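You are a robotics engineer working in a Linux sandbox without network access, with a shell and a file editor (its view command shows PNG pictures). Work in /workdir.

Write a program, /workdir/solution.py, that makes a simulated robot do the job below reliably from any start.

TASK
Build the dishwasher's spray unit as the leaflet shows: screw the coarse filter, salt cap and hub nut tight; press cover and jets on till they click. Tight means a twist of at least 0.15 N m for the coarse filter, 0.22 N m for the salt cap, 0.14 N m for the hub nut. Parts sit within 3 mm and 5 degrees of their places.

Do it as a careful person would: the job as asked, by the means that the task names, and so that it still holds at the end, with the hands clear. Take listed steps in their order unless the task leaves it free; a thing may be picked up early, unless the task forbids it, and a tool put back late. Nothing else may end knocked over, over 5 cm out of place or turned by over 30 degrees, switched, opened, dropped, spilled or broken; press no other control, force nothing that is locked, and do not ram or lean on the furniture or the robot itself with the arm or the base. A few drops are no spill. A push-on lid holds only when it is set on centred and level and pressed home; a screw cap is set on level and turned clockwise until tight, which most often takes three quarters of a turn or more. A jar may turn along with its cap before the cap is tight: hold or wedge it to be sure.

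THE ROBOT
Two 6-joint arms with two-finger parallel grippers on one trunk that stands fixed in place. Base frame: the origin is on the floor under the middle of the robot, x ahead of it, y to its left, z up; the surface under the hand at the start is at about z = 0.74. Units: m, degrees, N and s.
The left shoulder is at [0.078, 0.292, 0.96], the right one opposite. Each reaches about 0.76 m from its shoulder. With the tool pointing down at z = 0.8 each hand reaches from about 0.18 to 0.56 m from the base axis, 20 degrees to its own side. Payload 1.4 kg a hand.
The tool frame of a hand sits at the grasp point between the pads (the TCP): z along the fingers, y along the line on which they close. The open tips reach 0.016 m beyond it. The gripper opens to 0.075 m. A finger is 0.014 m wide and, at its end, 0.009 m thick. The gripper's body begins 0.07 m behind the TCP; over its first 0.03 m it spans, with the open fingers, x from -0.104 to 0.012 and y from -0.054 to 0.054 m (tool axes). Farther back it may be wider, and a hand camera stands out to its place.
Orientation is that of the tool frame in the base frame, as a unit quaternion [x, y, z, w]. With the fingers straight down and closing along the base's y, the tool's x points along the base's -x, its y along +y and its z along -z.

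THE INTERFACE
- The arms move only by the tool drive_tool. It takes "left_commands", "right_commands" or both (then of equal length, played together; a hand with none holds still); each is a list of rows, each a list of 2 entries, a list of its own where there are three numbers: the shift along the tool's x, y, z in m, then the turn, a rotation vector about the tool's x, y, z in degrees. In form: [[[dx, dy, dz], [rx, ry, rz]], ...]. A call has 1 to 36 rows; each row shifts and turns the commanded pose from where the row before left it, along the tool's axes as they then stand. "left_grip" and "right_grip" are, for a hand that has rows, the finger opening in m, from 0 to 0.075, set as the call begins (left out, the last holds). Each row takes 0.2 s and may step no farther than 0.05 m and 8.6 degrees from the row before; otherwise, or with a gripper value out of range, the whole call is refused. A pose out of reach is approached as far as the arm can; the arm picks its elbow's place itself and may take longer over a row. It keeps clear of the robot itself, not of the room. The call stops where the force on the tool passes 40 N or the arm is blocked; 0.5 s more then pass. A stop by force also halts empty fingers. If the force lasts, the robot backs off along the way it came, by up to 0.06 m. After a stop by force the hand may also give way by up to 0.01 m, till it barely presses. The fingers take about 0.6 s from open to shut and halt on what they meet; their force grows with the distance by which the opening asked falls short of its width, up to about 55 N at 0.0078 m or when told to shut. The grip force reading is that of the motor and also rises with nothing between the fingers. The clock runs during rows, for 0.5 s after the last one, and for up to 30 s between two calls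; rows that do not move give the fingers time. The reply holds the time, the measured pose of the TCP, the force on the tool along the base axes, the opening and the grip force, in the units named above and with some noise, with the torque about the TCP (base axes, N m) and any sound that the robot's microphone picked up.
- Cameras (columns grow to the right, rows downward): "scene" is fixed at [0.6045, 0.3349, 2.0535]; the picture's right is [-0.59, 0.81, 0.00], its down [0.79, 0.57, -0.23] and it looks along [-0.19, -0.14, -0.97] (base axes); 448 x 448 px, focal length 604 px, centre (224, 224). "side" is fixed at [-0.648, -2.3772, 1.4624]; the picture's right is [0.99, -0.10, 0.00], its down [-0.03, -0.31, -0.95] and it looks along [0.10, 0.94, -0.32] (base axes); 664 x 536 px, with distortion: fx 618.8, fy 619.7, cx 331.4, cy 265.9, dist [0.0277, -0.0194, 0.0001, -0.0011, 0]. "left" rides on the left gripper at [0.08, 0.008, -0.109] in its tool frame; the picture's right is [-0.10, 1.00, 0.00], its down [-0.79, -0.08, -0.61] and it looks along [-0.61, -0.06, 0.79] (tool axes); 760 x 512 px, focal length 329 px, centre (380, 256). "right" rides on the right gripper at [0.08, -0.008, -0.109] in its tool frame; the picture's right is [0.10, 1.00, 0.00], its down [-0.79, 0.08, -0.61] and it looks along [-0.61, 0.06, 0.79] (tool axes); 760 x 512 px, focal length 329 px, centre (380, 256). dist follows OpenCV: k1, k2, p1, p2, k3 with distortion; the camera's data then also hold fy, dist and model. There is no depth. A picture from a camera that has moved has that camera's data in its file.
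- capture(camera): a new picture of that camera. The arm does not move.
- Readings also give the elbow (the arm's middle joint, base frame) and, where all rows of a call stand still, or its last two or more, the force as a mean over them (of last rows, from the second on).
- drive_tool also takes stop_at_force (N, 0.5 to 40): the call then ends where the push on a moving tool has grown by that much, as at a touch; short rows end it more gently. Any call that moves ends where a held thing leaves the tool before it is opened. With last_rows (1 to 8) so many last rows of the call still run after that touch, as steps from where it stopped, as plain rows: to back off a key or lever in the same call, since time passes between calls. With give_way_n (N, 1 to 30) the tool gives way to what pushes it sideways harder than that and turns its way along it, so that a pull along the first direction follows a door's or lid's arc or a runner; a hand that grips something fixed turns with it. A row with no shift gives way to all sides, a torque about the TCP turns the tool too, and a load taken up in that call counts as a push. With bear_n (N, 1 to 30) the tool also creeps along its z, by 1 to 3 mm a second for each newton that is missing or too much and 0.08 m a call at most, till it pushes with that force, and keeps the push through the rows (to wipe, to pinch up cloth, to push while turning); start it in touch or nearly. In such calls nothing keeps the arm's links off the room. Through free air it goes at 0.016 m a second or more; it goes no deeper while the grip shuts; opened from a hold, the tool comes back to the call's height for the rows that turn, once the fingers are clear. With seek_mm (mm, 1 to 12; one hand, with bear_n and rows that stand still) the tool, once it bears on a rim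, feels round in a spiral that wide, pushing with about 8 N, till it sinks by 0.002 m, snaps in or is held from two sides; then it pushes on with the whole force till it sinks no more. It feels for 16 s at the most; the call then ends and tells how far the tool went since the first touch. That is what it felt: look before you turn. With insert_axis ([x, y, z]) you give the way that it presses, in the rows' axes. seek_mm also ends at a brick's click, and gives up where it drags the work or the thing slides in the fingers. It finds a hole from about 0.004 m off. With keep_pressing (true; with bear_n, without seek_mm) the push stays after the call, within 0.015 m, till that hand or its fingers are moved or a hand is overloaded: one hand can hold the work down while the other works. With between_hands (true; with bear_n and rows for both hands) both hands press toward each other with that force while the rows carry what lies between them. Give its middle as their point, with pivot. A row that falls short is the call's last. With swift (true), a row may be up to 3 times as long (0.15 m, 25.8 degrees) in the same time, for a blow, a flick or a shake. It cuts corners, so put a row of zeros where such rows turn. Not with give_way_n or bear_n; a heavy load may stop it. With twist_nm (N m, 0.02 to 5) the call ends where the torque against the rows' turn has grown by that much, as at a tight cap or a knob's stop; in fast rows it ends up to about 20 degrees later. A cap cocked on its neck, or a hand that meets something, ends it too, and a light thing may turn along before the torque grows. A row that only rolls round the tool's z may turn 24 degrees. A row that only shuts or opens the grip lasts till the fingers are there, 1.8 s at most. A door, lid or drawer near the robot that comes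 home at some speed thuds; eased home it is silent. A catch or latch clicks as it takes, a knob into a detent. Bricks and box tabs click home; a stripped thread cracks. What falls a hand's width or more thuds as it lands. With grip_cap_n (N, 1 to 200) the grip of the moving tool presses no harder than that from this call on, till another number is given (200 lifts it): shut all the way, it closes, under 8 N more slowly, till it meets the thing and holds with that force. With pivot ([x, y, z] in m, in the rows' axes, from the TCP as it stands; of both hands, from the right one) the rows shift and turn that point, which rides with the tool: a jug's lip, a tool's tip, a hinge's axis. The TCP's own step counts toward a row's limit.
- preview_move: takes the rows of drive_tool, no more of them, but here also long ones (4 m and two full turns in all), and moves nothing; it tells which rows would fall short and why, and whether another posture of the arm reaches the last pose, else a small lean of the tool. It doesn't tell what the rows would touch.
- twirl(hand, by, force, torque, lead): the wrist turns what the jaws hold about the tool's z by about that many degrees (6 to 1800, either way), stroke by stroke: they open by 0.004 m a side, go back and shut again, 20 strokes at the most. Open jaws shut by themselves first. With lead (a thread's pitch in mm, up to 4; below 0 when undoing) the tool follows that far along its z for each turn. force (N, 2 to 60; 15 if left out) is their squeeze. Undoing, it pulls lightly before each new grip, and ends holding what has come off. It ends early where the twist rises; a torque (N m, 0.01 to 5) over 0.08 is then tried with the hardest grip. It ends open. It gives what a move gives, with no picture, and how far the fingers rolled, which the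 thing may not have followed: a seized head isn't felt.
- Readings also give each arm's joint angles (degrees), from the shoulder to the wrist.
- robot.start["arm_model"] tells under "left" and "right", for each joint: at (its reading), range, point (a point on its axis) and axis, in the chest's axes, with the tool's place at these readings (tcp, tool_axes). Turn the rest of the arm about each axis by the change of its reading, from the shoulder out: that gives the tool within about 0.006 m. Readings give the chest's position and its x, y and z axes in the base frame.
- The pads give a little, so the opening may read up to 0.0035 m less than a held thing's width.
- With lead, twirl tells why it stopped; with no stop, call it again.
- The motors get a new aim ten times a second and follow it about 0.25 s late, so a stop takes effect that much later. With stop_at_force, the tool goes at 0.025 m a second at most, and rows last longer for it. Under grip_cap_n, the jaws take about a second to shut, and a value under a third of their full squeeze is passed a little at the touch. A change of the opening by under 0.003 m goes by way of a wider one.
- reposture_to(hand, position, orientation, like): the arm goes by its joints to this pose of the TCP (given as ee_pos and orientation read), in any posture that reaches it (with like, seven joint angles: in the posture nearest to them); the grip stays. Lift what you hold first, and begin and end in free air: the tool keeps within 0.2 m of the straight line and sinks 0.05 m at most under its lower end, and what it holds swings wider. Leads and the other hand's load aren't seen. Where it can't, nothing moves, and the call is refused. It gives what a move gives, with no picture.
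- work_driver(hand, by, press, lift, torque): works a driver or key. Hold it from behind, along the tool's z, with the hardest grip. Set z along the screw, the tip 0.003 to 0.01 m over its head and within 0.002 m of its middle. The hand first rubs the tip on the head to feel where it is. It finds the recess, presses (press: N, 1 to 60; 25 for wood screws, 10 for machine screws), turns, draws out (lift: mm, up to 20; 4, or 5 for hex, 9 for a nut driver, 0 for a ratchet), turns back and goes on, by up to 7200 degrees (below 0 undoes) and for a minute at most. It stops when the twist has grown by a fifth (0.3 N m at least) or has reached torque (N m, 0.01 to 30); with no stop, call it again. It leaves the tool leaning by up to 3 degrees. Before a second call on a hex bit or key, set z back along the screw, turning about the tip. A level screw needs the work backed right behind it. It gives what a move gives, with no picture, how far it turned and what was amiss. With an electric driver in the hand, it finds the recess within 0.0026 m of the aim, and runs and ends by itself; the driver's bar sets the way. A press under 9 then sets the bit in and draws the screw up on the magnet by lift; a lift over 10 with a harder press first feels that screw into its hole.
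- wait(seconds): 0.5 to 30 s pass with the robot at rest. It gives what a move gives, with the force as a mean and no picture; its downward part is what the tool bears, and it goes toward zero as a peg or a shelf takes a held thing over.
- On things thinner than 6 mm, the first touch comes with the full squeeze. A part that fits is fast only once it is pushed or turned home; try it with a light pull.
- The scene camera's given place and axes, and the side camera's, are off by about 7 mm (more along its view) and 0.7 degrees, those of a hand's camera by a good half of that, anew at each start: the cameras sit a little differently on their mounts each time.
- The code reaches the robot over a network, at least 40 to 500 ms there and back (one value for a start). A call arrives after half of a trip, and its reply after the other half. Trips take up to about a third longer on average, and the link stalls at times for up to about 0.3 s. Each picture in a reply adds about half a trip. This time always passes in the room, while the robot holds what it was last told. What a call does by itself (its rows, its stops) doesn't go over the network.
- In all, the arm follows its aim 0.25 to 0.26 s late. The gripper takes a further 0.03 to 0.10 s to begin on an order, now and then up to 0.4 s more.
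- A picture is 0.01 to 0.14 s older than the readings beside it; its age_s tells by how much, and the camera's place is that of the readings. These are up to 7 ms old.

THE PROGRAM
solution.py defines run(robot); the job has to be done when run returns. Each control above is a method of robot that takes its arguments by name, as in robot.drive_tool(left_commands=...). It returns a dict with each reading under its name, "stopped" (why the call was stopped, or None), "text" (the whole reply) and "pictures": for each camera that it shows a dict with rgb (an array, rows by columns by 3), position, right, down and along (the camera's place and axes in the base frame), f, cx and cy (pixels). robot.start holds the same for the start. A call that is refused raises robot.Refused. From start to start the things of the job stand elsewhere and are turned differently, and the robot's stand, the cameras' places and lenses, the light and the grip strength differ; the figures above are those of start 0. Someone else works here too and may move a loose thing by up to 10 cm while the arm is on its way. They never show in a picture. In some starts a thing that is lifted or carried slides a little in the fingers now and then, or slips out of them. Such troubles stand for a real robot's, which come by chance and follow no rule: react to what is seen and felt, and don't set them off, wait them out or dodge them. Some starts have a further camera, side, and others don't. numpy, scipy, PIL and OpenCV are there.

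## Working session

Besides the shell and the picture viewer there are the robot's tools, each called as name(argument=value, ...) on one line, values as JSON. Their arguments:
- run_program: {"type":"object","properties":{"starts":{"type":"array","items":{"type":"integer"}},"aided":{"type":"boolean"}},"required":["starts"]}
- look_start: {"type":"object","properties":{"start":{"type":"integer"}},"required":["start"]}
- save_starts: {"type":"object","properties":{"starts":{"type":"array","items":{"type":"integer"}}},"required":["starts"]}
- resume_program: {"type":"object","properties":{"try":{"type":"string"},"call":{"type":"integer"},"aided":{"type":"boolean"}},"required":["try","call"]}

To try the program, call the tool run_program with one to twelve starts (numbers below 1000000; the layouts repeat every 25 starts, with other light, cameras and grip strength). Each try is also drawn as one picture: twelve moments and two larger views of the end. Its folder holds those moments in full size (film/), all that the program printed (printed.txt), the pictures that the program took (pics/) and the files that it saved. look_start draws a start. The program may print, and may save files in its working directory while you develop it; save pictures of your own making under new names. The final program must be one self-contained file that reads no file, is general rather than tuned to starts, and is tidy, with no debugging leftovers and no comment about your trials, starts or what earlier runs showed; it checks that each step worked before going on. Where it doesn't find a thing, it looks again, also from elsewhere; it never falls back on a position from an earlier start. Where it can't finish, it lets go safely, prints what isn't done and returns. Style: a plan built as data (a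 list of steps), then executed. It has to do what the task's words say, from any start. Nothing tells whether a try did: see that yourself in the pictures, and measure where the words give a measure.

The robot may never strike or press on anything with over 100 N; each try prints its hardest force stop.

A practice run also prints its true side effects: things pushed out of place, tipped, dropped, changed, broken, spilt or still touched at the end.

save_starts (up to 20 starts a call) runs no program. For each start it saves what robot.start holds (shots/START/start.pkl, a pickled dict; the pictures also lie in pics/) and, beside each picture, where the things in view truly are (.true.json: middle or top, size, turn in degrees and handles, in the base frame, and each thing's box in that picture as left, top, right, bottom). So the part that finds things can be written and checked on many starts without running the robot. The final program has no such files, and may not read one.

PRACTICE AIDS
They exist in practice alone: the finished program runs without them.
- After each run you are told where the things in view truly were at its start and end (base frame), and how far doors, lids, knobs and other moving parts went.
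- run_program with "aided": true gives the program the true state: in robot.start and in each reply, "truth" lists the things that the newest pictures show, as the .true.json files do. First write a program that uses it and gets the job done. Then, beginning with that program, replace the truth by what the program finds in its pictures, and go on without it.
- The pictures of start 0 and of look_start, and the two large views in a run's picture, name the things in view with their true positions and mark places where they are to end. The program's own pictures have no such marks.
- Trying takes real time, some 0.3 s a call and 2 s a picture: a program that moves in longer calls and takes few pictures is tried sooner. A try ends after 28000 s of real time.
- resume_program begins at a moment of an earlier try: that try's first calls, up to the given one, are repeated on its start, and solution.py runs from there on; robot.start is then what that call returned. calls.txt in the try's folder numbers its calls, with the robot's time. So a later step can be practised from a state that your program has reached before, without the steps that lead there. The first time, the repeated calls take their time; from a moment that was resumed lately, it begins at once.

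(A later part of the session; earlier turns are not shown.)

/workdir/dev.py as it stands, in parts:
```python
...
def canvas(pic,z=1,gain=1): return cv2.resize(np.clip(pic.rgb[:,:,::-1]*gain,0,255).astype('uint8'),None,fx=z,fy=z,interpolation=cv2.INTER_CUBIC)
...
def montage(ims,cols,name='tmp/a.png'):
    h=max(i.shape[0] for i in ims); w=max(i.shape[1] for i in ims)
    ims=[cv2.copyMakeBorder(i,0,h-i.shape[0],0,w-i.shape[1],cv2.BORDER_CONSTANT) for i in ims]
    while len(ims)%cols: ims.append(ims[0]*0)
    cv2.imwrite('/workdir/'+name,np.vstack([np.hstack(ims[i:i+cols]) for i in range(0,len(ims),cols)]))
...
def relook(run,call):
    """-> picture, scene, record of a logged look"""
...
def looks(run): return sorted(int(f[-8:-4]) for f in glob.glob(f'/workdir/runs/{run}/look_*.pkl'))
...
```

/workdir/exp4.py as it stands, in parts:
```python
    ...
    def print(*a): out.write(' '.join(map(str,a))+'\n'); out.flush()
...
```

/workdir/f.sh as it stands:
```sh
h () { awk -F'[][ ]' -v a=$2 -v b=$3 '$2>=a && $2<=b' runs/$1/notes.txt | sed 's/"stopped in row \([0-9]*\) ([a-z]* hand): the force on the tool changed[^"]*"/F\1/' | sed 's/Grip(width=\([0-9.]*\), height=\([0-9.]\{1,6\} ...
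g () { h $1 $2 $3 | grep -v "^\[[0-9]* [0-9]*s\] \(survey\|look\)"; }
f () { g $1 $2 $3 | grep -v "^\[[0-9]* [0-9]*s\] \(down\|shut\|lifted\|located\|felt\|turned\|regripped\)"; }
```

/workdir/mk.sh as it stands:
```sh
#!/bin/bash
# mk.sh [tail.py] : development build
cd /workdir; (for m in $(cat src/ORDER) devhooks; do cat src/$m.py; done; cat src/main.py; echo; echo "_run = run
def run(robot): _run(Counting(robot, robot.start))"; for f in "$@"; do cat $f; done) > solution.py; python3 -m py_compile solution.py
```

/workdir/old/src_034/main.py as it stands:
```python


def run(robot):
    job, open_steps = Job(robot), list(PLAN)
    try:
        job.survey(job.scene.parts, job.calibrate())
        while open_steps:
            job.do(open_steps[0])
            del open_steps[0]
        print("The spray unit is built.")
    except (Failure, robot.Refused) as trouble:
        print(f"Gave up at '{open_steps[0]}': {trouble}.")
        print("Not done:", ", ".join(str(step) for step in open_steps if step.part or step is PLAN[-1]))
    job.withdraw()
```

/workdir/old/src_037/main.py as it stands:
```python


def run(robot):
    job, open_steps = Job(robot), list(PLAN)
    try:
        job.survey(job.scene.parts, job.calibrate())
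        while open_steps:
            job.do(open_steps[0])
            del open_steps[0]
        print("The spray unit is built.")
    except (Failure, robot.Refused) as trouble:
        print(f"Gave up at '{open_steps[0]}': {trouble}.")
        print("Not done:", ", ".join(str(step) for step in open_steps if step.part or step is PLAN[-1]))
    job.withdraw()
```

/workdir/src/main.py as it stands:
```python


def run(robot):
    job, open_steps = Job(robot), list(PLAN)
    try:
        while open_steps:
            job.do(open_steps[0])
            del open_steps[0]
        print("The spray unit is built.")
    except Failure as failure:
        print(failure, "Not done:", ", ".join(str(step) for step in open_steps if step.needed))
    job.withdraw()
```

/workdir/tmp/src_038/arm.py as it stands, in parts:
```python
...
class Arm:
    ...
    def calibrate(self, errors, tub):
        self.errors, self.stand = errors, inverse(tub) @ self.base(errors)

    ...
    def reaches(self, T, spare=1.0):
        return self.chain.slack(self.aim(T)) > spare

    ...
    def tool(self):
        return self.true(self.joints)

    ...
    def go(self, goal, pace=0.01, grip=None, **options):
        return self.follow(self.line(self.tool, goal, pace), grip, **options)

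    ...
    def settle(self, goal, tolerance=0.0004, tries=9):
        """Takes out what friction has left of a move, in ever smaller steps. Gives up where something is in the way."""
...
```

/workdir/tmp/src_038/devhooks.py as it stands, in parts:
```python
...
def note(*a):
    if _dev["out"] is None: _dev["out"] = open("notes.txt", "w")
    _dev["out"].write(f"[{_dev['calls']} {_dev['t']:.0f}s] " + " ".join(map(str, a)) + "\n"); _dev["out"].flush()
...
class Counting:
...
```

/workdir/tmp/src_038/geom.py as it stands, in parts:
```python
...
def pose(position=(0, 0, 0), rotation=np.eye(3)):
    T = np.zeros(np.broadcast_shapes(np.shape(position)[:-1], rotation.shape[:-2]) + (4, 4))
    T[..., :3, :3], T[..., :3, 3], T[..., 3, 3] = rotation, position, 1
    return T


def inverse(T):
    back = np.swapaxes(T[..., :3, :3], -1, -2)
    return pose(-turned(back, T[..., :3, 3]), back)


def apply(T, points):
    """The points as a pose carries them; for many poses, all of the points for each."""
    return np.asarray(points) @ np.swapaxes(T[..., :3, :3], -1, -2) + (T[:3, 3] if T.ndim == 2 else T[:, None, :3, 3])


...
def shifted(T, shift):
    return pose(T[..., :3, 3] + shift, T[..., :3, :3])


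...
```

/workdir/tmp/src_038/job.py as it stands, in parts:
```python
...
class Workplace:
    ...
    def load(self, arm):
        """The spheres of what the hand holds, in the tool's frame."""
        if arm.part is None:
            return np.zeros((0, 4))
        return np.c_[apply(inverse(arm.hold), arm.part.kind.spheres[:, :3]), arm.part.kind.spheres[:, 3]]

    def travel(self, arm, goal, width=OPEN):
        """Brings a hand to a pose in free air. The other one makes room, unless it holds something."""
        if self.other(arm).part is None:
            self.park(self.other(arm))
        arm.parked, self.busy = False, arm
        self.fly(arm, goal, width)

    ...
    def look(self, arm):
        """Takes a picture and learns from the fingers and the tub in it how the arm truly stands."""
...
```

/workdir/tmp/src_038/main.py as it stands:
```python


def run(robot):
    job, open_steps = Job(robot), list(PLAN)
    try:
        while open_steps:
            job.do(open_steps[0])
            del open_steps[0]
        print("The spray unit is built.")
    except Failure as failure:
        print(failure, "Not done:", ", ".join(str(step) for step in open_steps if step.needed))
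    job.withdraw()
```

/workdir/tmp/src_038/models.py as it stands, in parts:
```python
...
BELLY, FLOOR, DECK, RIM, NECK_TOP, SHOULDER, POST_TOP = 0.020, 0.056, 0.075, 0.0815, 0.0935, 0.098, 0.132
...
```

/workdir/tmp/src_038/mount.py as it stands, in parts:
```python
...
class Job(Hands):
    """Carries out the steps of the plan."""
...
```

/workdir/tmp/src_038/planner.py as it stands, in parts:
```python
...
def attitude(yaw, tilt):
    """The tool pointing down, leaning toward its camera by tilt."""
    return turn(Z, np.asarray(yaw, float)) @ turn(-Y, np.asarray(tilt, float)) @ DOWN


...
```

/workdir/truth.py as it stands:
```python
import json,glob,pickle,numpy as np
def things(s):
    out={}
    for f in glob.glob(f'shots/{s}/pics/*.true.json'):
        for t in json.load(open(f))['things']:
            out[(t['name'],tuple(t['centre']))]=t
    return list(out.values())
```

```bash
cd /workdir; cp old/solution_037.py /dev/null; grep "probe\|part" runs/039_start135/notes.txt | sed 's/stopped in row \([0-9]*\)[^[]*/STOP /' | cut -c1-170; python3 - <<'E'
from dev import *
fs=sorted(glob.glob('runs/039_start135/v*_p*.jpg')+glob.glob('runs/039_start135/v*_other*.jpg'))
montage([cv2.putText(cv2.imread(f),f.split('/')[-1],(4,18),0,.6,(0,0,255),2) for f in fs[:4]],2)
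E
```

```text
[40 98s] part [-127.1   39.2    0.     0.     0.    -0. ] left
[48 114s] probe -112 106 24 [-112.5  106.    23.9] [0.3, 0.2, 0.9] [-0.01, 0.0, 0.01] None [ 20.   2. 140.  45.  82.  47.]
[50 117s] probe -112 106 18 [-112.1  106.3   17.9] [0.2, 0.6, 0.1] [-0.04, 0.02, 0.05] None [ 21.   2. 141.  44.  82.  48.]
[52 119s] probe -112 106 14 [-111.6  106.2   15. ] [-0.8, -0.1, 3.3] [0.02, -0.17, 0.04] None [ 21.   3. 142.  43.  82.  47.]
[54 121s] probe -112 106 10 [-111.4  105.3   14.7] [-1.0, 1.7, 9.2] [-0.09, -0.42, 0.11] None [ 20.   3. 142.  42.  82.  47.]
[65 142s] probe -112 140 24 [-113.3  140.4   22.4] [1.7, -1.0, 0.1] [-0.03, 0.01, -0.01] None [ 12.  -0. 143.  46.  83.  39.]
[67 145s] probe -112 140 18 [-109.8  139.9   19.4] [0.2, -1.5, 0.3] [-0.01, 0.06, -0.03] None [ 12.   0. 143.  44.  83.  39.]
[69 147s] probe -112 140 14 [-111.3  139.4   15. ] [0.4, 1.4, 2.4] [-0.01, -0.14, 0.03] None [ 12.   1. 143.  43.  83.  39.]
[71 149s] probe -112 140 10 [-110.   139.9   14.6] [-1.2, 1.2, 8.5] [-0.02, -0.35, 0.11] None [ 12.   1. 143.  43.  83.  38.]
[73 152s] probe -112 140 6 [-113.8  138.5   15.6] [1.1, 1.0, 0.0] [-0.03, -0.01, -0.02] None [ 11.   1. 143.  44.  82.  38.]
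[75 155s] probe -112 140 2 [-113.5  139.9   15.6] [0.3, 1.4, 1.0] [-0.11, -0.15, 0.09] None [ 12.   1. 143.  44.  83.  39.]
[83 168s] probe -112 -30 24 [-114.5  -28.8   23.3] [0.6, -0.2, 0.0] [0.02, -0.01, 0.0] None [ 46.  16. 123.  46.  80.  73.]
[85 171s] probe -112 -30 18 [-111.4  -29.8   17.3] [0.0, -0.3, 0.1] [-0.03, 0.0, -0.01] None [ 46.  17. 123.  44.  80.  73.]
[87 173s] probe -112 -30 14 [-111.8  -29.6   15.5] [1.2, -0.3, 1.7] [0.04, -0.09, 0.02] None [ 46.  17. 123.  43.  80.  73.]
[89 175s] probe -112 -30 10 [-112.6  -30.2   15.2] [0.1, 1.6, 6.5] [-0.01, -0.34, 0.09] None [ 46.  17. 124.  43.  80.  73.]
[91 178s] probe -112 -30 6 [-112.7  -31.9   14.5] [0.5, 2.5, 11.4] [-0.09, -0.56, 0.14] None [ 46.  16. 125.  42.  79.  72.]
[99 190s] probe -106 106 24 [-104.9  106.2   23.1] [0.2, 0.7, -0.4] [-0.03, 0.03, 0.02] None [ 20.   2. 139.  45.  82.  47.]
[101 193s] probe -106 106 18 [-106.1  106.3   18. ] [0.1, -0.2, -0.4] [-0.02, -0.04, 0.01] None [ 20.   4. 140.  44.  82.  47.]
[103 195s] probe -106 106 14 [-106.4  106.    14.7] [-0.8, 0.6, 2.5] [0.0, -0.16, 0.04] None [ 20.   4. 140.  43.  82.  47.]
[105 197s] probe -106 106 10 [-105.9  105.3   14.1] [-0.3, 1.5, 7.9] [-0.04, -0.31, 0.05] None [ 20.   4. 140.  43.  82.  47.]
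[107 200s] probe -106 106 6 [-106.   104.6   13.6] [-1.4, 2.7, 16.0] [-0.16, -0.64, 0.12] None [ 20.   4. 140.  42.  81.  46.]
[114 210s] probe -112 180 24 [-112.7  180.3   22.8] [0.0, -1.0, 0.1] [0.03, 0.02, -0.01] None [  0.  -1. 143.  47.  84.  27.]
[116 212s] probe -112 180 18 [-112.7  180.2   18.5] [-0.3, 0.0, 0.3] [0.0, 0.01, -0.02] None [  1.  -0. 144.  45.  84.  28.]
[118 215s] probe -112 180 14 [-111.5  180.1   14.9] [-0.8, -0.3, 0.1] [0.0, -0.01, 0.03] None [  1.  -0. 145.  44.  84.  28.]
[120 217s] probe -112 180 10 [-111.7  179.9    9.4] [-0.6, 0.3, 0.5] [0.04, 0.01, -0.01] None [  1.   1. 145.  42.  84.  28.]
[122 219s] probe -112 180 6 [-113.2  180.5    5.1] [0.5, -0.8, 0.3] [0.04, -0.01, 0.0] None [  1.   2. 145.  41.  84.  27.]
[124 222s] probe -112 180 2 [-112.2  179.5    2.1] [-0.3, 0.3, 0.0] [0.02, 0.01, 0.0] None [  1.   3. 146.  40.  84.  27.]
```

View /workdir/tmp/a.png

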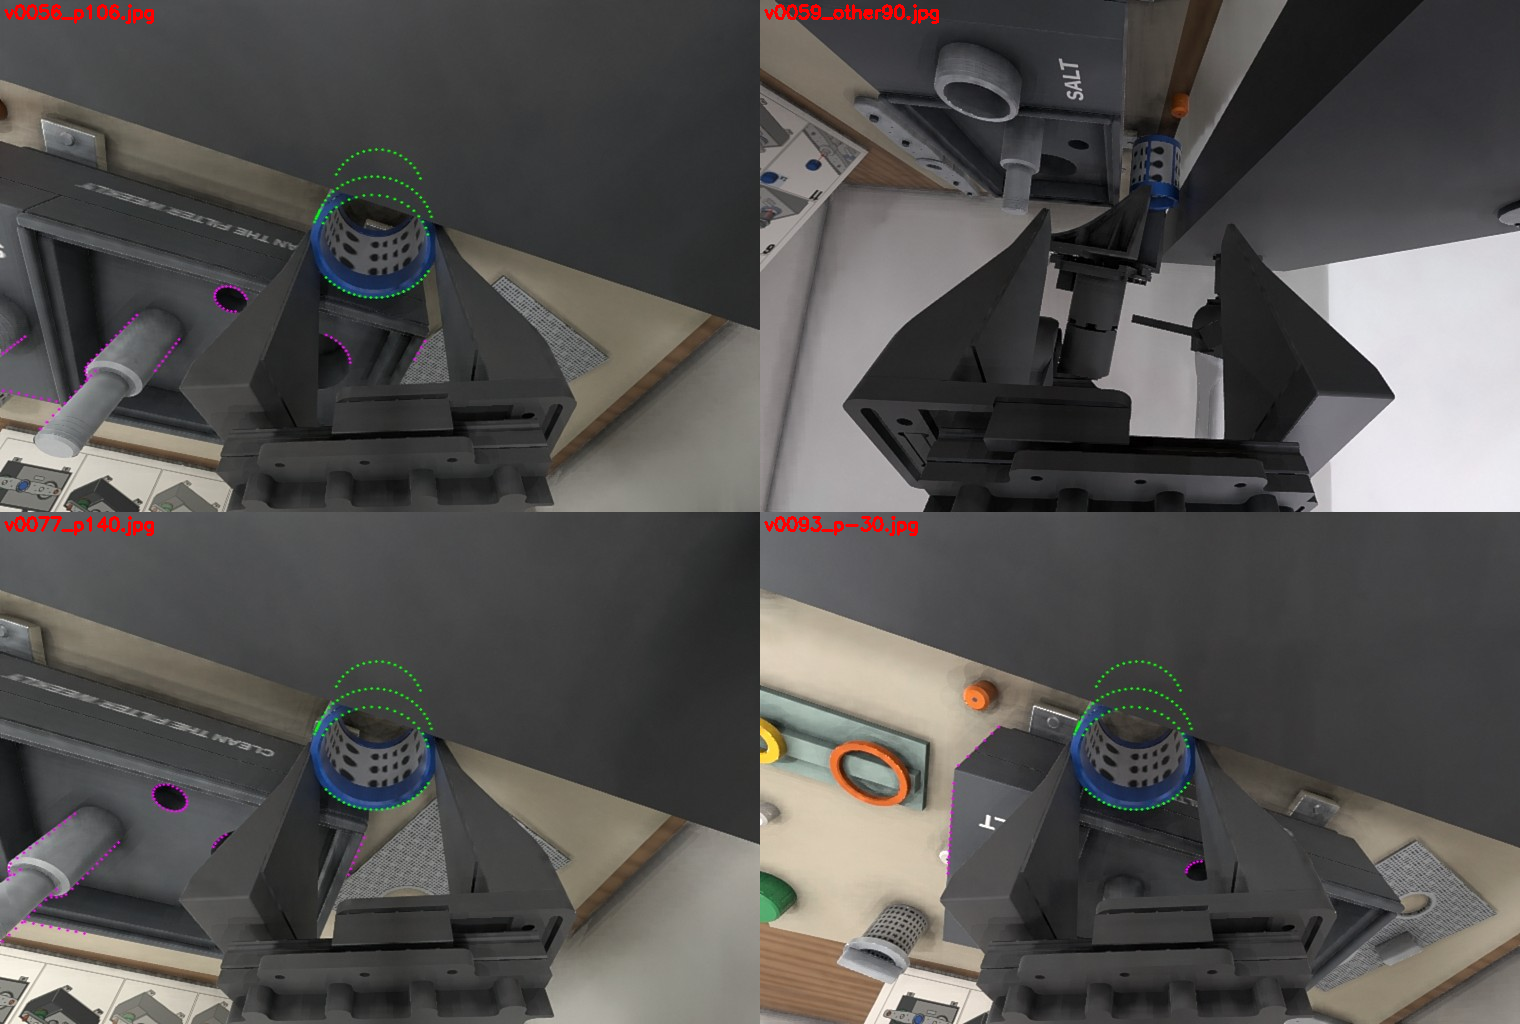

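```bash
cd /workdir; cat > exp17.py <<'E'
def run(robot):
    w = Job(Counting(robot, robot.start))
    w.calibrate()
    arm = w.arms[1]
    R = attitude(90, 0) if attitude(90, 0)[1, 0] > 0 else attitude(270, 0)
    def at(x, y, z): return pose(np.array([0, 0, z / 1000]) - R @ (x / 1000, y / 1000, 0), R)
    if not arm.reaches(at(-40, 25, 100)): arm = w.arms[0]
    w.travel(arm, at(-20, 29, 175), 0.05)
    for x, y in [(x, 29) for x in (-20, -26, -32, -40, -50, -60, -72, -85, -100, -112)] + [(-40, y) for y in (19, 38, 44, 50)] + [(-65, y) for y in (12, 19, 42, 50, 58)]:
        arm.go(at(x, y, 160), 0.02); arm.settle(at(x, y, 160), 0.001, 3)
        for k in range(3):
            arm.go(at(x, y, 79), 0.004, stop_at_force=5)
            if arm.force[2] > 2.5 or arm.tool[2, 3] < 0.082: break
        F, M = np.array(arm.force), np.array(arm.reply[arm.hand + "_moment"])
        note("probe", x, y, "post in tool", np.round(apply(inverse(arm.tool), (0, 0, POST_TOP)) * 1000, 1), "F", arm.tool[:3, :3].T @ F, "M", arm.tool[:3, :3].T @ M)
        arm.go(shifted(arm.tool, (0.16 - arm.tool[2, 3]) * Z), 0.02)
E
./mk.sh exp17.py
```

```text
(no output)
```

run_program(starts=[7])

```text
start 7: the program ran to its end; ended at 281 s after 149 calls; force stops 0; side effects: none; picture: runs/040_start7/film.png
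truly, at the start (base frame, m): drain valve middle [0.546, -0.075, 0.751], turned -20.0 degrees; mesh plate middle [0.389, 0.328, 0.749], turned -102.0 degrees; fine filter middle [0.629, -0.019, 0.773], turned 4.0 degrees; salt seal middle [0.48, -0.118, 0.756], turned -90.0 degrees; bearing washer middle [0.48, -0.192, 0.757], turned -90.0 degrees; spray arm middle [0.581, 0.282, 0.749], turned -100.0 degrees; pump cover middle [0.542, 0.005, 0.748], turned 175.0 degrees; coarse filter middle [0.332, -0.112, 0.768], turned 176.0 degrees; salt cap middle [0.583, -0.271, 0.75], turned -34.0 degrees; hub nut middle [0.314, -0.195, 0.749], turned 26.0 degrees; orange jet middle [0.377, -0.171, 0.748], turned -4.0 degrees; orange jet middle [0.554, -0.133, 0.748], turned -116.0 degrees; white jet middle [0.648, -0.128, 0.746], turned -159.0 degrees; white jet middle [0.415, -0.06, 0.746], turned -141.0 degrees; crumb catcher middle [0.36, -0.325, 0.765], turned -90.0 degrees; washer rest middle [0.48, -0.15, 0.747], turned -90.0 degrees
truly, at the end (base frame, m): drain valve middle [0.546, -0.075, 0.751], turned -20.0 degrees; mesh plate middle [0.389, 0.328, 0.749], turned -102.0 degrees; fine filter middle [0.629, -0.019, 0.773], turned 4.0 degrees; salt seal middle [0.48, -0.118, 0.756], turned -90.0 degrees; bearing washer middle [0.48, -0.192, 0.757], turned -90.0 degrees; spray arm middle [0.581, 0.282, 0.749], turned -100.0 degrees; pump cover middle [0.542, 0.005, 0.748], turned 175.0 degrees; coarse filter middle [0.332, -0.112, 0.768], turned 176.0 degrees; salt cap middle [0.583, -0.271, 0.75], turned -34.0 degrees; hub nut middle [0.314, -0.195, 0.749], turned 26.0 degrees; orange jet middle [0.377, -0.171, 0.748], turned -4.0 degrees; orange jet middle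 [0.554, -0.133, 0.748], turned -116.0 degrees; white jet middle [0.648, -0.128, 0.746], turned -159.0 degrees; white jet middle [0.415, -0.06, 0.746], turned -141.0 degrees; trap bottom middle [0.36, -0.415, 0.768], turned -78.0 degrees; crumb catcher middle [0.36, -0.325, 0.765], turned -90.0 degrees
```

```bash
cd /workdir; grep "probe\|STOP" runs/040_start7/notes.txt | cut -c1-170
```

```text
[34 73s] probe -20 29 post in tool [-22.5  30.6   5.5] F [ 1.82 -3.19 -0.26] M [-0.04  0.02 -0.04]
[40 82s] probe -26 29 post in tool [-26.7  29.8   5.6] F [ 0.1 -0.7 -0.9] M [-0.02  0.01 -0.  ]
[47 92s] probe -32 29 post in tool [-33.2  30.    6. ] F [-0.6 -0.7 -0.3] M [ 0.02 -0.02  0.  ]
[54 103s] probe -40 29 post in tool [-41.   28.4 -12.1] F [ 0.1 -0.3  0.1] M [0.01 0.01 0.03]
[62 116s] probe -50 29 post in tool [-49.3  28.6 -12.1] F [ 1.5 -0.6 -0.1] M [0.03 0.01 0.  ]
[68 127s] probe -60 29 post in tool [-59.9  28.1 -32.3] F [-0.2   1.1   0.41] M [ 0.01 -0.01 -0.02]
[74 139s] probe -72 29 post in tool [-72.3  28.1 -32.8] F [ 0.71 -1.8   0.59] M [0.01 0.01 0.02]
[81 151s] probe -85 29 post in tool [-83.5  29.  -32.4] F [0.61 1.59 0.51] M [ 0.01  0.   -0.01]
[87 162s] probe -100 29 post in tool [-99.1  27.7 -47.3] F [-0.12 -0.67 -3.8 ] M [-0.15 -0.35  0.04]
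[93 174s] probe -112 29 post in tool [-111.7   29.5  -50.7] F [-0.1  -0.79 -1.4 ] M [-0.    0.02 -0.02]
[101 189s] probe -40 19 post in tool [-40.6  18.4 -46.8] F [ 1.  -0.1  1. ] M [ 0.01  0.06 -0.03]
[107 200s] probe -40 38 post in tool [-39.6  38.6 -12.1] F [-0.4  0.4 -0.9] M [-0.02  0.01  0.02]
[113 211s] probe -40 44 post in tool [-40.2  44.1 -12.1] F [-1.   1.1 -1.2] M [-0.03 -0.01  0.02]
[119 221s] probe -40 50 post in tool [-39.9  50.8 -12.1] F [ 0.  -0.4 -0.6] M [ 0.02 -0.01 -0.02]
[123 232s] probe -65 12 post in tool [-64.3  11.5 -51.2] F [-0.6  0.9 -1.3] M [-0.01 -0.    0.02]
[127 242s] probe -65 19 post in tool [-64.3  19.8 -51.1] F [ 0.7  0.2 -0.3] M [ 0.01 -0.03  0.03]
[132 253s] probe -65 42 post in tool [-64.7  43.1 -32.3] F [ 1.4  -0.41 -0.39] M [ 0.02 -0.02  0.03]
[140 266s] probe -65 50 post in tool [-65.2  50.  -32.7] F [ 1.09 -2.3   0.6 ] M [0.01 0.01 0.03]
[148 279s] probe -65 58 post in tool [-62.9  57.3 -32.3] F [-0.2  0.5 -0.6] M [-0.01 -0.    0.04]
```

```bash
cd /workdir; cat > exp18.py <<'E'
def run(robot):
    w = Job(Counting(robot, robot.start))
    w.calibrate()
    arm = w.arms[1]
    R = attitude(90, 0) if attitude(90, 0)[1, 0] > 0 else attitude(270, 0)
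    def at(x, y, z): return pose(np.array([0, 0, z / 1000]) - R @ (x / 1000, y / 1000, 0), R)
    if not arm.reaches(at(-40, 25, 100)): arm = w.arms[0]
    w.travel(arm, at(-20, 21, 175), 0.03); w.look(arm)
    note("width", arm.width)
    def probe(x, y, level):
        top = 132 + level + 5
        arm.go(at(x, y, top), 0.01); arm.settle(at(x, y, top), 0.0006, 4)
        before = apply(inverse(arm.tool), (0, 0, POST_TOP)) * 1000
        arm.go(at(x, y, top - 13), 0.004)
        after = apply(inverse(arm.tool), (0, 0, POST_TOP)) * 1000
        hit = after[2] > level - 4
        note("probe", level, np.round(before, 1), np.round(after, 1), hit, arm.force)
        arm.go(shifted(arm.tool, (top / 1000 - arm.tool[2, 3]) * Z), 0.01)
        return hit
    def edge(name, level, inside, outside, n=4):
        inside, outside = np.array(inside, float), np.array(outside, float)
        arm.go(shifted(arm.tool, (0.158 - arm.tool[2, 3]) * Z), 0.02); arm.go(at(*(inside + outside) / 2, 158), 0.02)
        for _ in range(n):
            mid = (inside + outside) / 2
            if probe(*mid, level): inside = mid
            else: outside = mid
        note("EDGE", name, level, (inside + outside) / 2)
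    edge("x-", 16, (-12, 19), (-24, 19), 3); edge("x-", 5.6, (-33, 21), (-41, 21), 3); edge("x-", -12.1, (-49, 23), (-60, 23), 3); edge("x-", -32.5, (-83, 25), (-99, 25), 4)
    edge("x-", -47, (-99, 25), (-115, 25), 3)
    edge("y+", 16, (0, 27), (0, 39), 4); edge("y+", 5.6, (-18, 29), (-18, 45), 4); edge("y+", -12.1, (-38, 40), (-38, 56), 4); edge("y+", -32.5, (-65, 47), (-65, 63), 4)
    edge("y+", -47, (-97, 42), (-97, 74), 4)
    edge("x+", 16, (12, 19), (20, 19), 3); edge("x+", -32.5, (13, 30), (29, 30), 4)
    edge("y-", -12.1, (-40, 14), (-40, 2), 3); edge("y-", -32.5, (-70, 18), (-70, 2), 3)
E
./mk.sh exp18.py
```

```text
(no output)
```

run_program(starts=[7])

```text
start 7: the program ran to its end; ended at 425 s after 319 calls; force stops 8, the hardest at 42 N; side effects: none; picture: runs/041_start7/film.png
truly, at the start (base frame, m): drain valve middle [0.546, -0.075, 0.751], turned -20.0 degrees; mesh plate middle [0.389, 0.328, 0.749], turned -102.0 degrees; fine filter middle [0.629, -0.019, 0.773], turned 4.0 degrees; salt seal middle [0.48, -0.118, 0.756], turned -90.0 degrees; bearing washer middle [0.48, -0.192, 0.757], turned -90.0 degrees; spray arm middle [0.581, 0.282, 0.749], turned -100.0 degrees; pump cover middle [0.542, 0.005, 0.748], turned 175.0 degrees; coarse filter middle [0.332, -0.112, 0.768], turned 176.0 degrees; salt cap middle [0.583, -0.271, 0.75], turned -34.0 degrees; hub nut middle [0.314, -0.195, 0.749], turned 26.0 degrees; orange jet middle [0.377, -0.171, 0.748], turned -4.0 degrees; orange jet middle [0.554, -0.133, 0.748], turned -116.0 degrees; white jet middle [0.648, -0.128, 0.746], turned -159.0 degrees; white jet middle [0.415, -0.06, 0.746], turned -141.0 degrees; crumb catcher middle [0.36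, -0.325, 0.765], turned -90.0 degrees; washer rest middle [0.48, -0.15, 0.747], turned -90.0 degrees
truly, at the end (base frame, m): drain valve middle [0.546, -0.075, 0.751], turned -20.0 degrees; mesh plate middle [0.389, 0.328, 0.749], turned -102.0 degrees; fine filter middle [0.629, -0.019, 0.773], turned 4.0 degrees; salt seal middle [0.48, -0.118, 0.756], turned -90.0 degrees; bearing washer middle [0.48, -0.192, 0.757], turned -90.0 degrees; spray arm middle [0.581, 0.282, 0.749], turned -100.0 degrees; pump cover middle [0.542, 0.005, 0.748], turned 175.0 degrees; coarse filter middle [0.332, -0.112, 0.768], turned 176.0 degrees; salt cap middle [0.583, -0.271, 0.75], turned -34.0 degrees; hub nut middle [0.314, -0.195, 0.749], turned 26.0 degrees; orange jet middle [0.377, -0.171, 0.748], turned -4.0 degrees; orange jet middle [0.554, -0.133, 0.748], turned -116.0 degrees; white jet middle [0.648, -0.128, 0.746], turned -159.0 degrees; white jet middle [0.415, -0.06, 0.746], turned -141.0 degrees; washer rest middle [0.48, -0.15, 0.747], turned -90.0 degrees; trap bottom middle [0.36, -0.415, 0.768], turned -78.0 degrees
```

```bash
cd /workdir; grep "probe\|STOP\|EDGE\|width" runs/041_start7/notes.txt | cut -c1-130
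```

```text
[30 65s] width 0.0305
[34 70s] probe 16 [-17.5  19.4  21.9] [-17.4  18.2   9.9] False [-0.2, 0.1, 0.6]
[37 73s] probe 16 [-15.1  19.2  20.5] [-12.8  17.2  17.6] True [-0.5, -0.7, 4.8]
[44 79s] probe 16 [-16.9  20.3  19.8] [-16.7  17.1  10.9] False [-0.4, -0.3, 0.0]
[45 80s] EDGE x- 16 [-15.75  19.  ]
[50 85s] probe 5.6 [-37.5  21.2  10.1] [-37.8  21.4   5.2] True [0.3, -0.3, 6.7]
[55 90s] probe 5.6 [-38.9  21.   10.1] [-37.3  19.    5.3] True [-0.8, -0.2, 3.3]
[60 95s] probe 5.6 [-40.   21.4   9.9] [-38.8  18.8   5.3] True [0.1, -1.2, 5.6]
[61 96s] EDGE x- 5.6 [-40.5  21. ]
[66 102s] probe -12.1 [-54.5  23.7  -5.8] [-54.   23.6 -12.9] True [-0.4, 1.1, 6.1]
[72 107s] probe -12.1 [-56.8  23.1  -8.1] [-56.7  20.8 -12.8] True [0.0, -1.0, 5.5]
[79 114s] probe -12.1 [-59.2  23.7  -7.2] [-57.   21.8 -12.6] True [0.2, 0.8, 5.1]
[80 114s] EDGE x- -12.1 [-59.31  23.  ]
[85 121s] probe -32.5 [-91.4  25.8 -27.6] [-90.   26.3 -40.8] False [-0.7, 0.5, 0.1]
[90 126s] probe -32.5 [-87.2  25.5 -27.3] [-86.5  23.5 -33.8] True [0.1, 0.3, 4.4]
[93 130s] probe -32.5 [-88.9  26.  -28.1] [-87.8  23.3 -38.1] False [-0.5, 0.6, 0.6]
[96 133s] probe -32.5 [-88.2  24.9 -27.1] [-87.   23.4 -34.7] True [-0.3, 1.2, 4.1]
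[97 134s] EDGE x- -32.5 [-88.5  25. ]
[102 142s] probe -47 [-106.9   24.7  -40.7] [-106.8   24.7  -54.8] False [0.8, 0.4, 0.7]
[106 146s] probe -47 [-102.5   25.3  -42.6] [-102.6   22.8  -47.7] True [-1.1, 0.7, 5.1]
[113 152s] probe -47 [-104.3   25.6  -42.5] [-105.    24.7  -53.3] False [-0.6, 0.2, 0.3]
[114 153s] EDGE x- -47 [-104.   25.]
[122 163s] probe 16 [-1.3 33.6 19.2] [ 1.  32.1 17.4] True [-0.1, -1.2, 6.5]
[129 169s] probe 16 [-0.4 35.8 20. ] [ 1.9 35.1  9.2] False [-0.5, -0.2, 0.2]
[136 176s] probe 16 [ 0.5 34.7 21.4] [-0.6 33.  16.1] True [0.7, -1.5, 5.4]
[141 180s] probe 16 [ 0.2 35.  20.5] [ 1.6 34.9  9.1] False [0.8, 0.3, 1.5]
[142 181s] EDGE y+ 16 [ 0.   34.88]
[150 189s] probe 5.6 [-18.   37.   10.5] [-16.9  34.8  -0.4] False [-0.1, -0.6, -0.2]
[157 195s] probe 5.6 [-19.2  33.8  10.4] [-17.2  31.6   5.6] True [0.3, -1.3, 4.0]
[164 202s] probe 5.6 [-17.4  34.5  11.2] [-16.7  35.8   0. ] False [1.5, 0.0, 2.1]
[171 208s] probe 5.6 [-18.4  35.5  11.8] [-17.1  32.4   5.1] True [-0.6, -0.9, 5.3]
[172 209s] EDGE y+ 5.6 [-18.   34.5]
[176 214s] probe -12.1 [-37.7  48.1  -6.5] [-37.2  47.6 -18.9] False [2.1, -0.9, -0.4]
[183 221s] probe -12.1 [-38.6  43.4  -6.4] [-35.4  41.9 -12.7] True [-1.4, 0.3, 3.2]
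[190 228s] probe -12.1 [-37.5  45.7  -6.7] [-38.2  45.5 -19.9] False [-2.9, 1.6, 1.5]
[197 234s] probe -12.1 [-37.6  44.7  -6.8] [-38.6  45.5 -20.2] False [2.9, -2.0, 0.8]
[198 235s] EDGE y+ -12.1 [-38.   44.5]
[203 242s] probe -32.5 [-65.2  55.6 -26.9] [-65.7  55.1 -34.9] True [-0.7, -0.5, 4.7]
[208 247s] probe -32.5 [-65.3  59.3 -27.9] [-64.2  58.9 -34. ] True [0.0, -0.4, 3.8]
[212 251s] probe -32.5 [-64.6  61.1 -27. ] [-64.2  60.  -35.2] True [-0.5, -0.1, 5.7]
[216 256s] probe -32.5 [-64.7  62.1 -27.7] [-63.3  60.6 -34.4] True [0.7, -1.0, 3.0]
[217 256s] EDGE y+ -32.5 [-65.   62.5]
[225 268s] probe -47 [-96.6  57.8 -37. ] [-96.6  58.4 -42.6] True [-3.7, -2.5, 30.0]
[230 274s] STOP stopped in row 6 (left hand): the force on the tool passed its limit at 40 N (the readings are from after the stop
[230 274s] probe -47 [-97.   63.2 -41.1] [-97.3  61.4 -35.2] True [0.1, 0.2, 5.9]
[237 281s] probe -47 [-97.3  71.2 -43.1] [-96.3  69.5 -52.4] False [-0.5, 0.1, 0.2]
[243 286s] probe -47 [-96.5  69.1 -42.4] [-96.5  68.  -54.8] False [1.7, -1.1, -1.2]
[244 287s] EDGE y+ -47 [-97.  67.]
[251 296s] probe 16 [16.2 19.1 19.9] [15.3 18.7 16.3] True [-0.7, -1.9, 4.6]
[258 303s] probe 16 [17.5 18.9 20.9] [17.7 18.7  9.4] False [-3.6, 2.8, 0.7]
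[263 308s] probe 16 [17.5 18.8 22. ] [17.3 20.  10.4] False [0.4, -0.2, 0.6]
[264 309s] EDGE x+ 16 [16.5 19. ]
[271 317s] probe -32.5 [ 21.2  30.  -28. ] [ 21.8  28.2 -39.8] False [0.0, -0.3, 0.9]
[277 322s] probe -32.5 [ 17.2  30.6 -26.4] [ 17.9  30.1 -29.1] True [-0.6, -1.2, 6.1]
[281 326s] probe -32.5 [ 18.5  29.7 -28.7] [ 19.1  30.  -29.7] True [0.0, -3.5, 10.7]
[288 332s] probe -32.5 [ 19.   30.  -28.8] [ 19.7  30.6 -30.2] True [-2.2, 0.1, 10.2]
[289 333s] EDGE x+ -32.5 [20.5 30. ]
[294 345s] STOP stopped in row 10 (left hand): the arm was blocked (hand on something outside); the commanded pose is now the meas
[294 345s] probe -12.1 [-1.3 22.6  6.3] [12.  25.6  5. ] True [0.4, -1.9, 0.9]
[298 357s] STOP stopped in row 14 (left hand): the force on the tool passed its limit at 40 N (the readings are from after the sto
[298 357s] probe -12.1 [ 2.9 20.9  2.6] [12.3 24.   4.2] True [-2.5, -1.3, 4.6]
[302 368s] STOP stopped in row 14 (left hand): the force on the tool passed its limit at 40 N (the readings are from after the sto
[302 368s] probe -12.1 [ 3.  19.8  2. ] [12.4 24.1  4.3] True [0.7, -3.5, 6.0]
[303 369s] EDGE y- -12.1 [-40.     2.75]
[306 375s] STOP stopped in row 13 (left hand): the arm was blocked (hand on something outside); the commanded pose is now the meas
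[308 387s] STOP stopped in row 23 (left hand): the force on the tool passed its limit at 40 N (the readings are from after the sto
[308 387s] probe -32.5 [ 5.  20.6  4.8] [11.9 21.3  5.1] True [-0.5, -2.7, 5.1]
[311 396s] STOP stopped in row 13 (left hand): the force on the tool passed its limit at 40 N (the readings are from after the sto
[313 405s] probe -32.5 [12.1 20.1  3.5] [ 5.  18.2  0.7] True [-12.4, -12.4, 24.6]
[314 407s] STOP stopped in row 5 (left hand): the force on the tool passed its limit at 42 N (the readings are from after the stop
[316 415s] STOP stopped in row 20 (left hand): the force on the tool passed its limit at 40 N (the readings are from after the sto
[318 424s] probe -32.5 [11.9 20.4  3.9] [ 4.5 17.7  1.1] True [-12.8, -13.0, 24.1]
[319 425s] STOP stopped in row 5 (left hand): the force on the tool passed its limit at 41 N (the readings are from after the stop
[319 425s] EDGE y- -32.5 [-70.   3.]
```

```bash
cd /workdir; for r in runs/03[0-8]_start*; do n=$(grep -n "slipped" $r/notes.txt | head -3 | cut -d: -f1); for k in $n; do echo "## $r"; head -$k $r/notes.txt | tac | sed '/=====/q' | tac | grep -v "look\|located\|down" | sed 's/Grip(width=\([0-9.]*\), height=\([0-9.]\{1,6\}\)[0-9]*.*xy=\(([^)]*)\).*roll=\([-0-9]*\)[^)]*)/w\1 h\2 \3 r\4/' | cut -c1-170 | (head -4; echo ...; tail -2); done; done 2>/dev/null | head -120
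```

```text
## runs/038_start141
[257 581s] ===== pump cover 25.5 right w0.032 h0.0070 (0, 0) r15 tilt 43 0 [ 214.  -226.9    0.    -0.    -0.    24. ] [  77. -360.    0.]
[270 608s] shut 0.0315 31.8 [ 0.9  0.3  0.5 -0.2  0.1 -0.2]
[271 610s] lifted 0.0315 [0. 0. 0.] []
[276 620s] in hand 0.23 13 / 0.29 15 [-0.6  0.2  0.   0.   0.2  0. ] [-4.3 -2.5 -8.1 -0.2 -2.7 -0. ]
...
```

```bash
cd /workdir; . f.sh; for r in runs/03[0-8]_start*; do grep -H "STOP.*\(leaves\|left the\|slip\)" $r/notes.txt | cut -c1-200; done | head -20; echo; grep -n "FAIL" runs/038_start13[13]/notes.txt | cut -c1-200 | head -20
```

```text
runs/033_start9/notes.txt:[135 304s] STOP stopped in row 10 (left hand): the held thing left the tool; the commanded pose is now the measured one
runs/036_start105/notes.txt:[522 1117s] STOP stopped in row 9 (left hand): the held thing left the tool; the commanded pose is now the measured one
runs/037_start114/notes.txt:[462 820s] STOP stopped in row 9 (left hand): the held thing left the tool; the commanded pose is now the measured one
runs/037_start114/notes.txt:[477 849s] STOP stopped in row 9 (left hand): the held thing left the tool; the commanded pose is now the measured one
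runs/038_start131/notes.txt:[198 378s] STOP stopped in row 11 (left hand): the held thing left the tool; the commanded pose is now the measured one
runs/038_start133/notes.txt:[522 1052s] STOP stopped in row 14 (left hand): the held thing left the tool; the commanded pose is now the measured one
runs/038_start141/notes.txt:[277 621s] STOP stopped in row 1 (right hand): the held thing left the tool; the commanded pose is now the measured one

runs/038_start131/notes.txt:77:[177 326s] FAILURE make room on the bench the cup is held up 
runs/038_start131/notes.txt:91:[198 378s] FAILURE make room on the bench the left hand was stopped on its way: stopped in row 11 (left hand): the held thing left the tool; the commanded pose is now th
runs/038_start131/notes.txt:188:[395 856s] FAILURE lay fine filter it is nowhere to be seen 
runs/038_start131/notes.txt:285:[582 1321s] FAILURE lay fine filter it is nowhere to be seen 
runs/038_start131/notes.txt:334:[678 1553s] FAILURE lay fine filter it is nowhere to be seen 
runs/038_start133/notes.txt:239:[522 1052s] FAILURE lay spray arm the left hand was stopped on its way: stopped in row 14 (left hand): the held thing left the tool; the commanded pose is now the measu
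runs/038_start133/notes.txt:288:[619 1286s] FAILURE lay spray arm it is nowhere to be seen 
runs/038_start133/notes.txt:337:[711 1514s] FAILURE lay spray arm it is nowhere to be seen 
runs/038_start133/notes.txt:386:[804 1744s] FAILURE lay spray arm it is nowhere to be seen grep: runs/031_start4/notes.txt: No such file or directory
```

```bash
cd /workdir; . f.sh; g 033_start9 100 136 | tail -5; echo; g 036_start105 490 523 | tail -5; echo; g 037_start114 430 478 | tail -10; echo; g 038_start131 178 199; echo; g 038_start133 470 523 | tail -14; grep -n "truly" runs/038_start133/*.txt | head
```

```text
[132 298s] down None [-0.2  0.1 -0.7 -0.1  0.  -0.2]
[133 299s] shut 0.0454 30.6 [ 0.9  0.7 -0.6 -0.3  0.1 -0.1]
[134 302s] lifted 0.0454 [0. 0. 0.] []
[135 304s] STOP stopped in row 10 (left hand): the held thing left the tool; the commanded pose is now the measured one
[135 304s] FAILURE lay spray arm the left hand was stopped on its way: stopped in row 10 (left hand): the held thing left the tool; the commanded pose is now the measured one

[519 1110s] down [-0.2  0.   0.3 -0.2 -0.4 -0.2]
[520 1112s] shut 0.045 32.2 [-1.6  0.2 -1.5 -0.1  0.1 -0.2]
[521 1114s] lifted 0.045 [0. 0. 0.] []
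[522 1117s] STOP stopped in row 9 (left hand): the held thing left the tool; the commanded pose is now the measured one
[522 1117s] FAILURE lay spray arm the left hand was stopped on its way: stopped in row 9 (left hand): the held thing left the tool; the commanded pose is now the measured one

[461 817s] lifted 0.045 [-0.01 -0.01  0.  ] []
[462 820s] STOP stopped in row 9 (left hand): the held thing left the tool; the commanded pose is now the measured one
[462 820s] FAILURE lay spray arm the left hand was stopped on its way: stopped in row 9 (left hand): the held thing left the tool; the commanded pose is now the measured one
[465 827s] ===== spray arm 3.2 left w0.046 h0.004 (0, 0) r0 tilt 0 0 [ 94.8 233.4   0.    0.   -0.  102.7] [  0.   0. 107.]
[468 834s] located spray arm [0.3 1.5 0.5 0.  0.  0.3]
[474 842s] down [-0.4  0.3  0.2  0.1 -0.  -0.4]
[475 843s] shut 0.0451 32.1 [-0.2  0.4 -1.1  0.1 -0.  -0.4]
[476 845s] lifted 0.0451 [0. 0. 0.] []
[477 849s] STOP stopped in row 9 (left hand): the held thing left the tool; the commanded pose is now the measured one
[477 849s] FAILURE lay spray arm the left hand was stopped on its way: stopped in row 9 (left hand): the held thing left the tool; the commanded pose is now the measured one

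[182 338s] in hand 0.96 88 / 0.96 89 [-0.4  0.   1.1 -0.1 -0.   0. ] [-0.6  0.1  1.4 -0.2 -0.1 -0. ]
[184 342s] aside [F6] [-0.7 -0.7 -0.5 -0.   0.2  0. ]
[188 348s] ===== fine filter 12.9 left w0.056 h0.057 (0, 0) r0 tilt 0 0 [-31.5 299.3   0.    0.    0.   18. ] [[-111.   56.    9.]
[191 366s] located fine filter [-1.3  0.6 -0.   0.   0.   0. ]
[195 372s] down [ 0.4 -0.2 -0.3  0.1  0.1 -0.2]
[196 373s] shut 0.0539 30.2 [-1.5 -0.  -0.7 -0.   0.2 -0.2]
[197 375s] lifted 0.0539 [0. 0. 0.] []
[198 378s] STOP stopped in row 11 (left hand): the held thing left the tool; the commanded pose is now the measured one
[198 378s] FAILURE make room on the bench the left hand was stopped on its way: stopped in row 11 (left hand): the held thing left the tool; the commanded pose is now the meas

[496 998s] in hand 0.95 78 / 0.96 79 [-1.6 -0.  -0.2 -0.1 -0.9  0. ] [-2.2 -0.1  0.7 -0.5 -1.9  0. ]
[496 998s] base 0.93 102 [ 0.4  0.9 -0.3  0.1 -0.   0.2]
[499 1002s] presented [ 0.3  0.1 36.7  0.  -0.   0.1]
[500 1004s] felt 0.001 [ 0.1  0.1 -0.9  0.1  0.2  0.1] [-3.7, 1.4, -0.5]
[501 1008s] lowered 8 [F14] [-1.  -0.9  1.   0.   0.1 -0.1] [-3.3, 0.6, 0.3]
[506 1013s] base 0.96 111 [ 0.   0.8  0.3  0.1 -0.2  0.1]
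[506 1013s] mounted 0.95 60 [ 0.   0.5  1.2 -0.1 -0.5 -0. ]
[506 1013s] ===== spray arm 14.6 left w0.0077 h0.0135 (-0.072, 0) r0 tilt 29 0 [218.  239.5   0.    0.   -0.   86.7] [ 71. 240.   0.]
[509 1024s] located spray arm [-1.1 -0.8  0.7 -0.   0.   0.1]
[518 1036s] down [-0.1  0.3 -0.7 -0.   0.2 -0.1]
[519 1037s] shut 0.0067 46.7 [ 1.5  1.   0.1 -0.2 -0.3 -0. ]
[520 1040s] lifted 0.0067 [0. 0. 0.] []
[522 1052s] STOP stopped in row 14 (left hand): the held thing left the tool; the commanded pose is now the measured one
[522 1052s] FAILURE lay spray arm the left hand was stopped on its way: stopped in row 14 (left hand): the held thing left the tool; the commanded pose is now the measured one
```

```bash
cd /workdir; cat > an61.py <<'E'
from dev import *
def best_views(run, target, after, n=2, ang=0.6):
    out=[]
    for c in looks(run):
        if c<after: continue
        d=pickle.load(open(f'runs/{run}/look_{c:04d}.pkl','rb'))
        t=apply(inverse(d['tub']),target); loc=apply(inverse(d['camera']),t)
        a,b=loc[:2]/loc[2]
        if loc[2]>0 and abs(a)<.8 and -.65<b<-.1: out.append((np.linalg.norm(loc),c,t))
    return sorted(out,key=lambda o:o[0])[:n]
if __name__=='__main__':
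    ims=[]
    for run,target,after in (('038_start133',(0.364,0.327,0.829),523),):
        for _,c,t in best_views(run,np.array(target),after,4):
            p,S,d=relook(run,c); print(run,c,t); ims.append(canvas(p))
    montage(ims,2)
E
python3 an61.py; ls runs/038_start131 | grep -v "^v0\|look_"; grep -n "FAIL\|=====" runs/038_start141/notes.txt | cut -c1-90 | tail -12
```

```text
038_start133 788 [-0.04  0.14  0.09]
038_start133 599 [-0.04  0.14  0.09]
038_start133 693 [-0.04  0.14  0.09]
038_start133 680 [-0.04  0.14  0.09]
calls.txt
film
film.png
notes.txt
pics
printed.txt
solution.py
220:[422 980s] ===== pump cover 15.9 left Grip(width=0.032, height=0.004, yaws=(), xy=(0, 
222:[426 997s] FAILURE press pump cover it is not where it was 
271:[518 1232s] ===== pump cover 22.0 left Grip(width=0.032, height=0.007082247559909238, 
273:[524 1254s] FAILURE press pump cover it is not where it was 
320:[616 1482s] ===== pump cover 21.9 left Grip(width=0.032, height=0.004, yaws=(), xy=(0,
322:[620 1498s] FAILURE press pump cover it is not where it was 
371:[713 1727s] ===== pump cover 22.9 left Grip(width=0.032, height=0.004, yaws=(), xy=(0,
373:[717 1745s] FAILURE press pump cover it is not where it was 
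422:[810 1980s] ===== pump cover 22.8 left Grip(width=0.032, height=0.007082247559909238, 
424:[814 1997s] FAILURE press pump cover it is not where it was 
471:[905 2217s] ===== pump cover 23.4 left Grip(width=0.032, height=0.004, yaws=(), xy=(0,
473:[909 2234s] FAILURE press pump cover it is not where it was 
```

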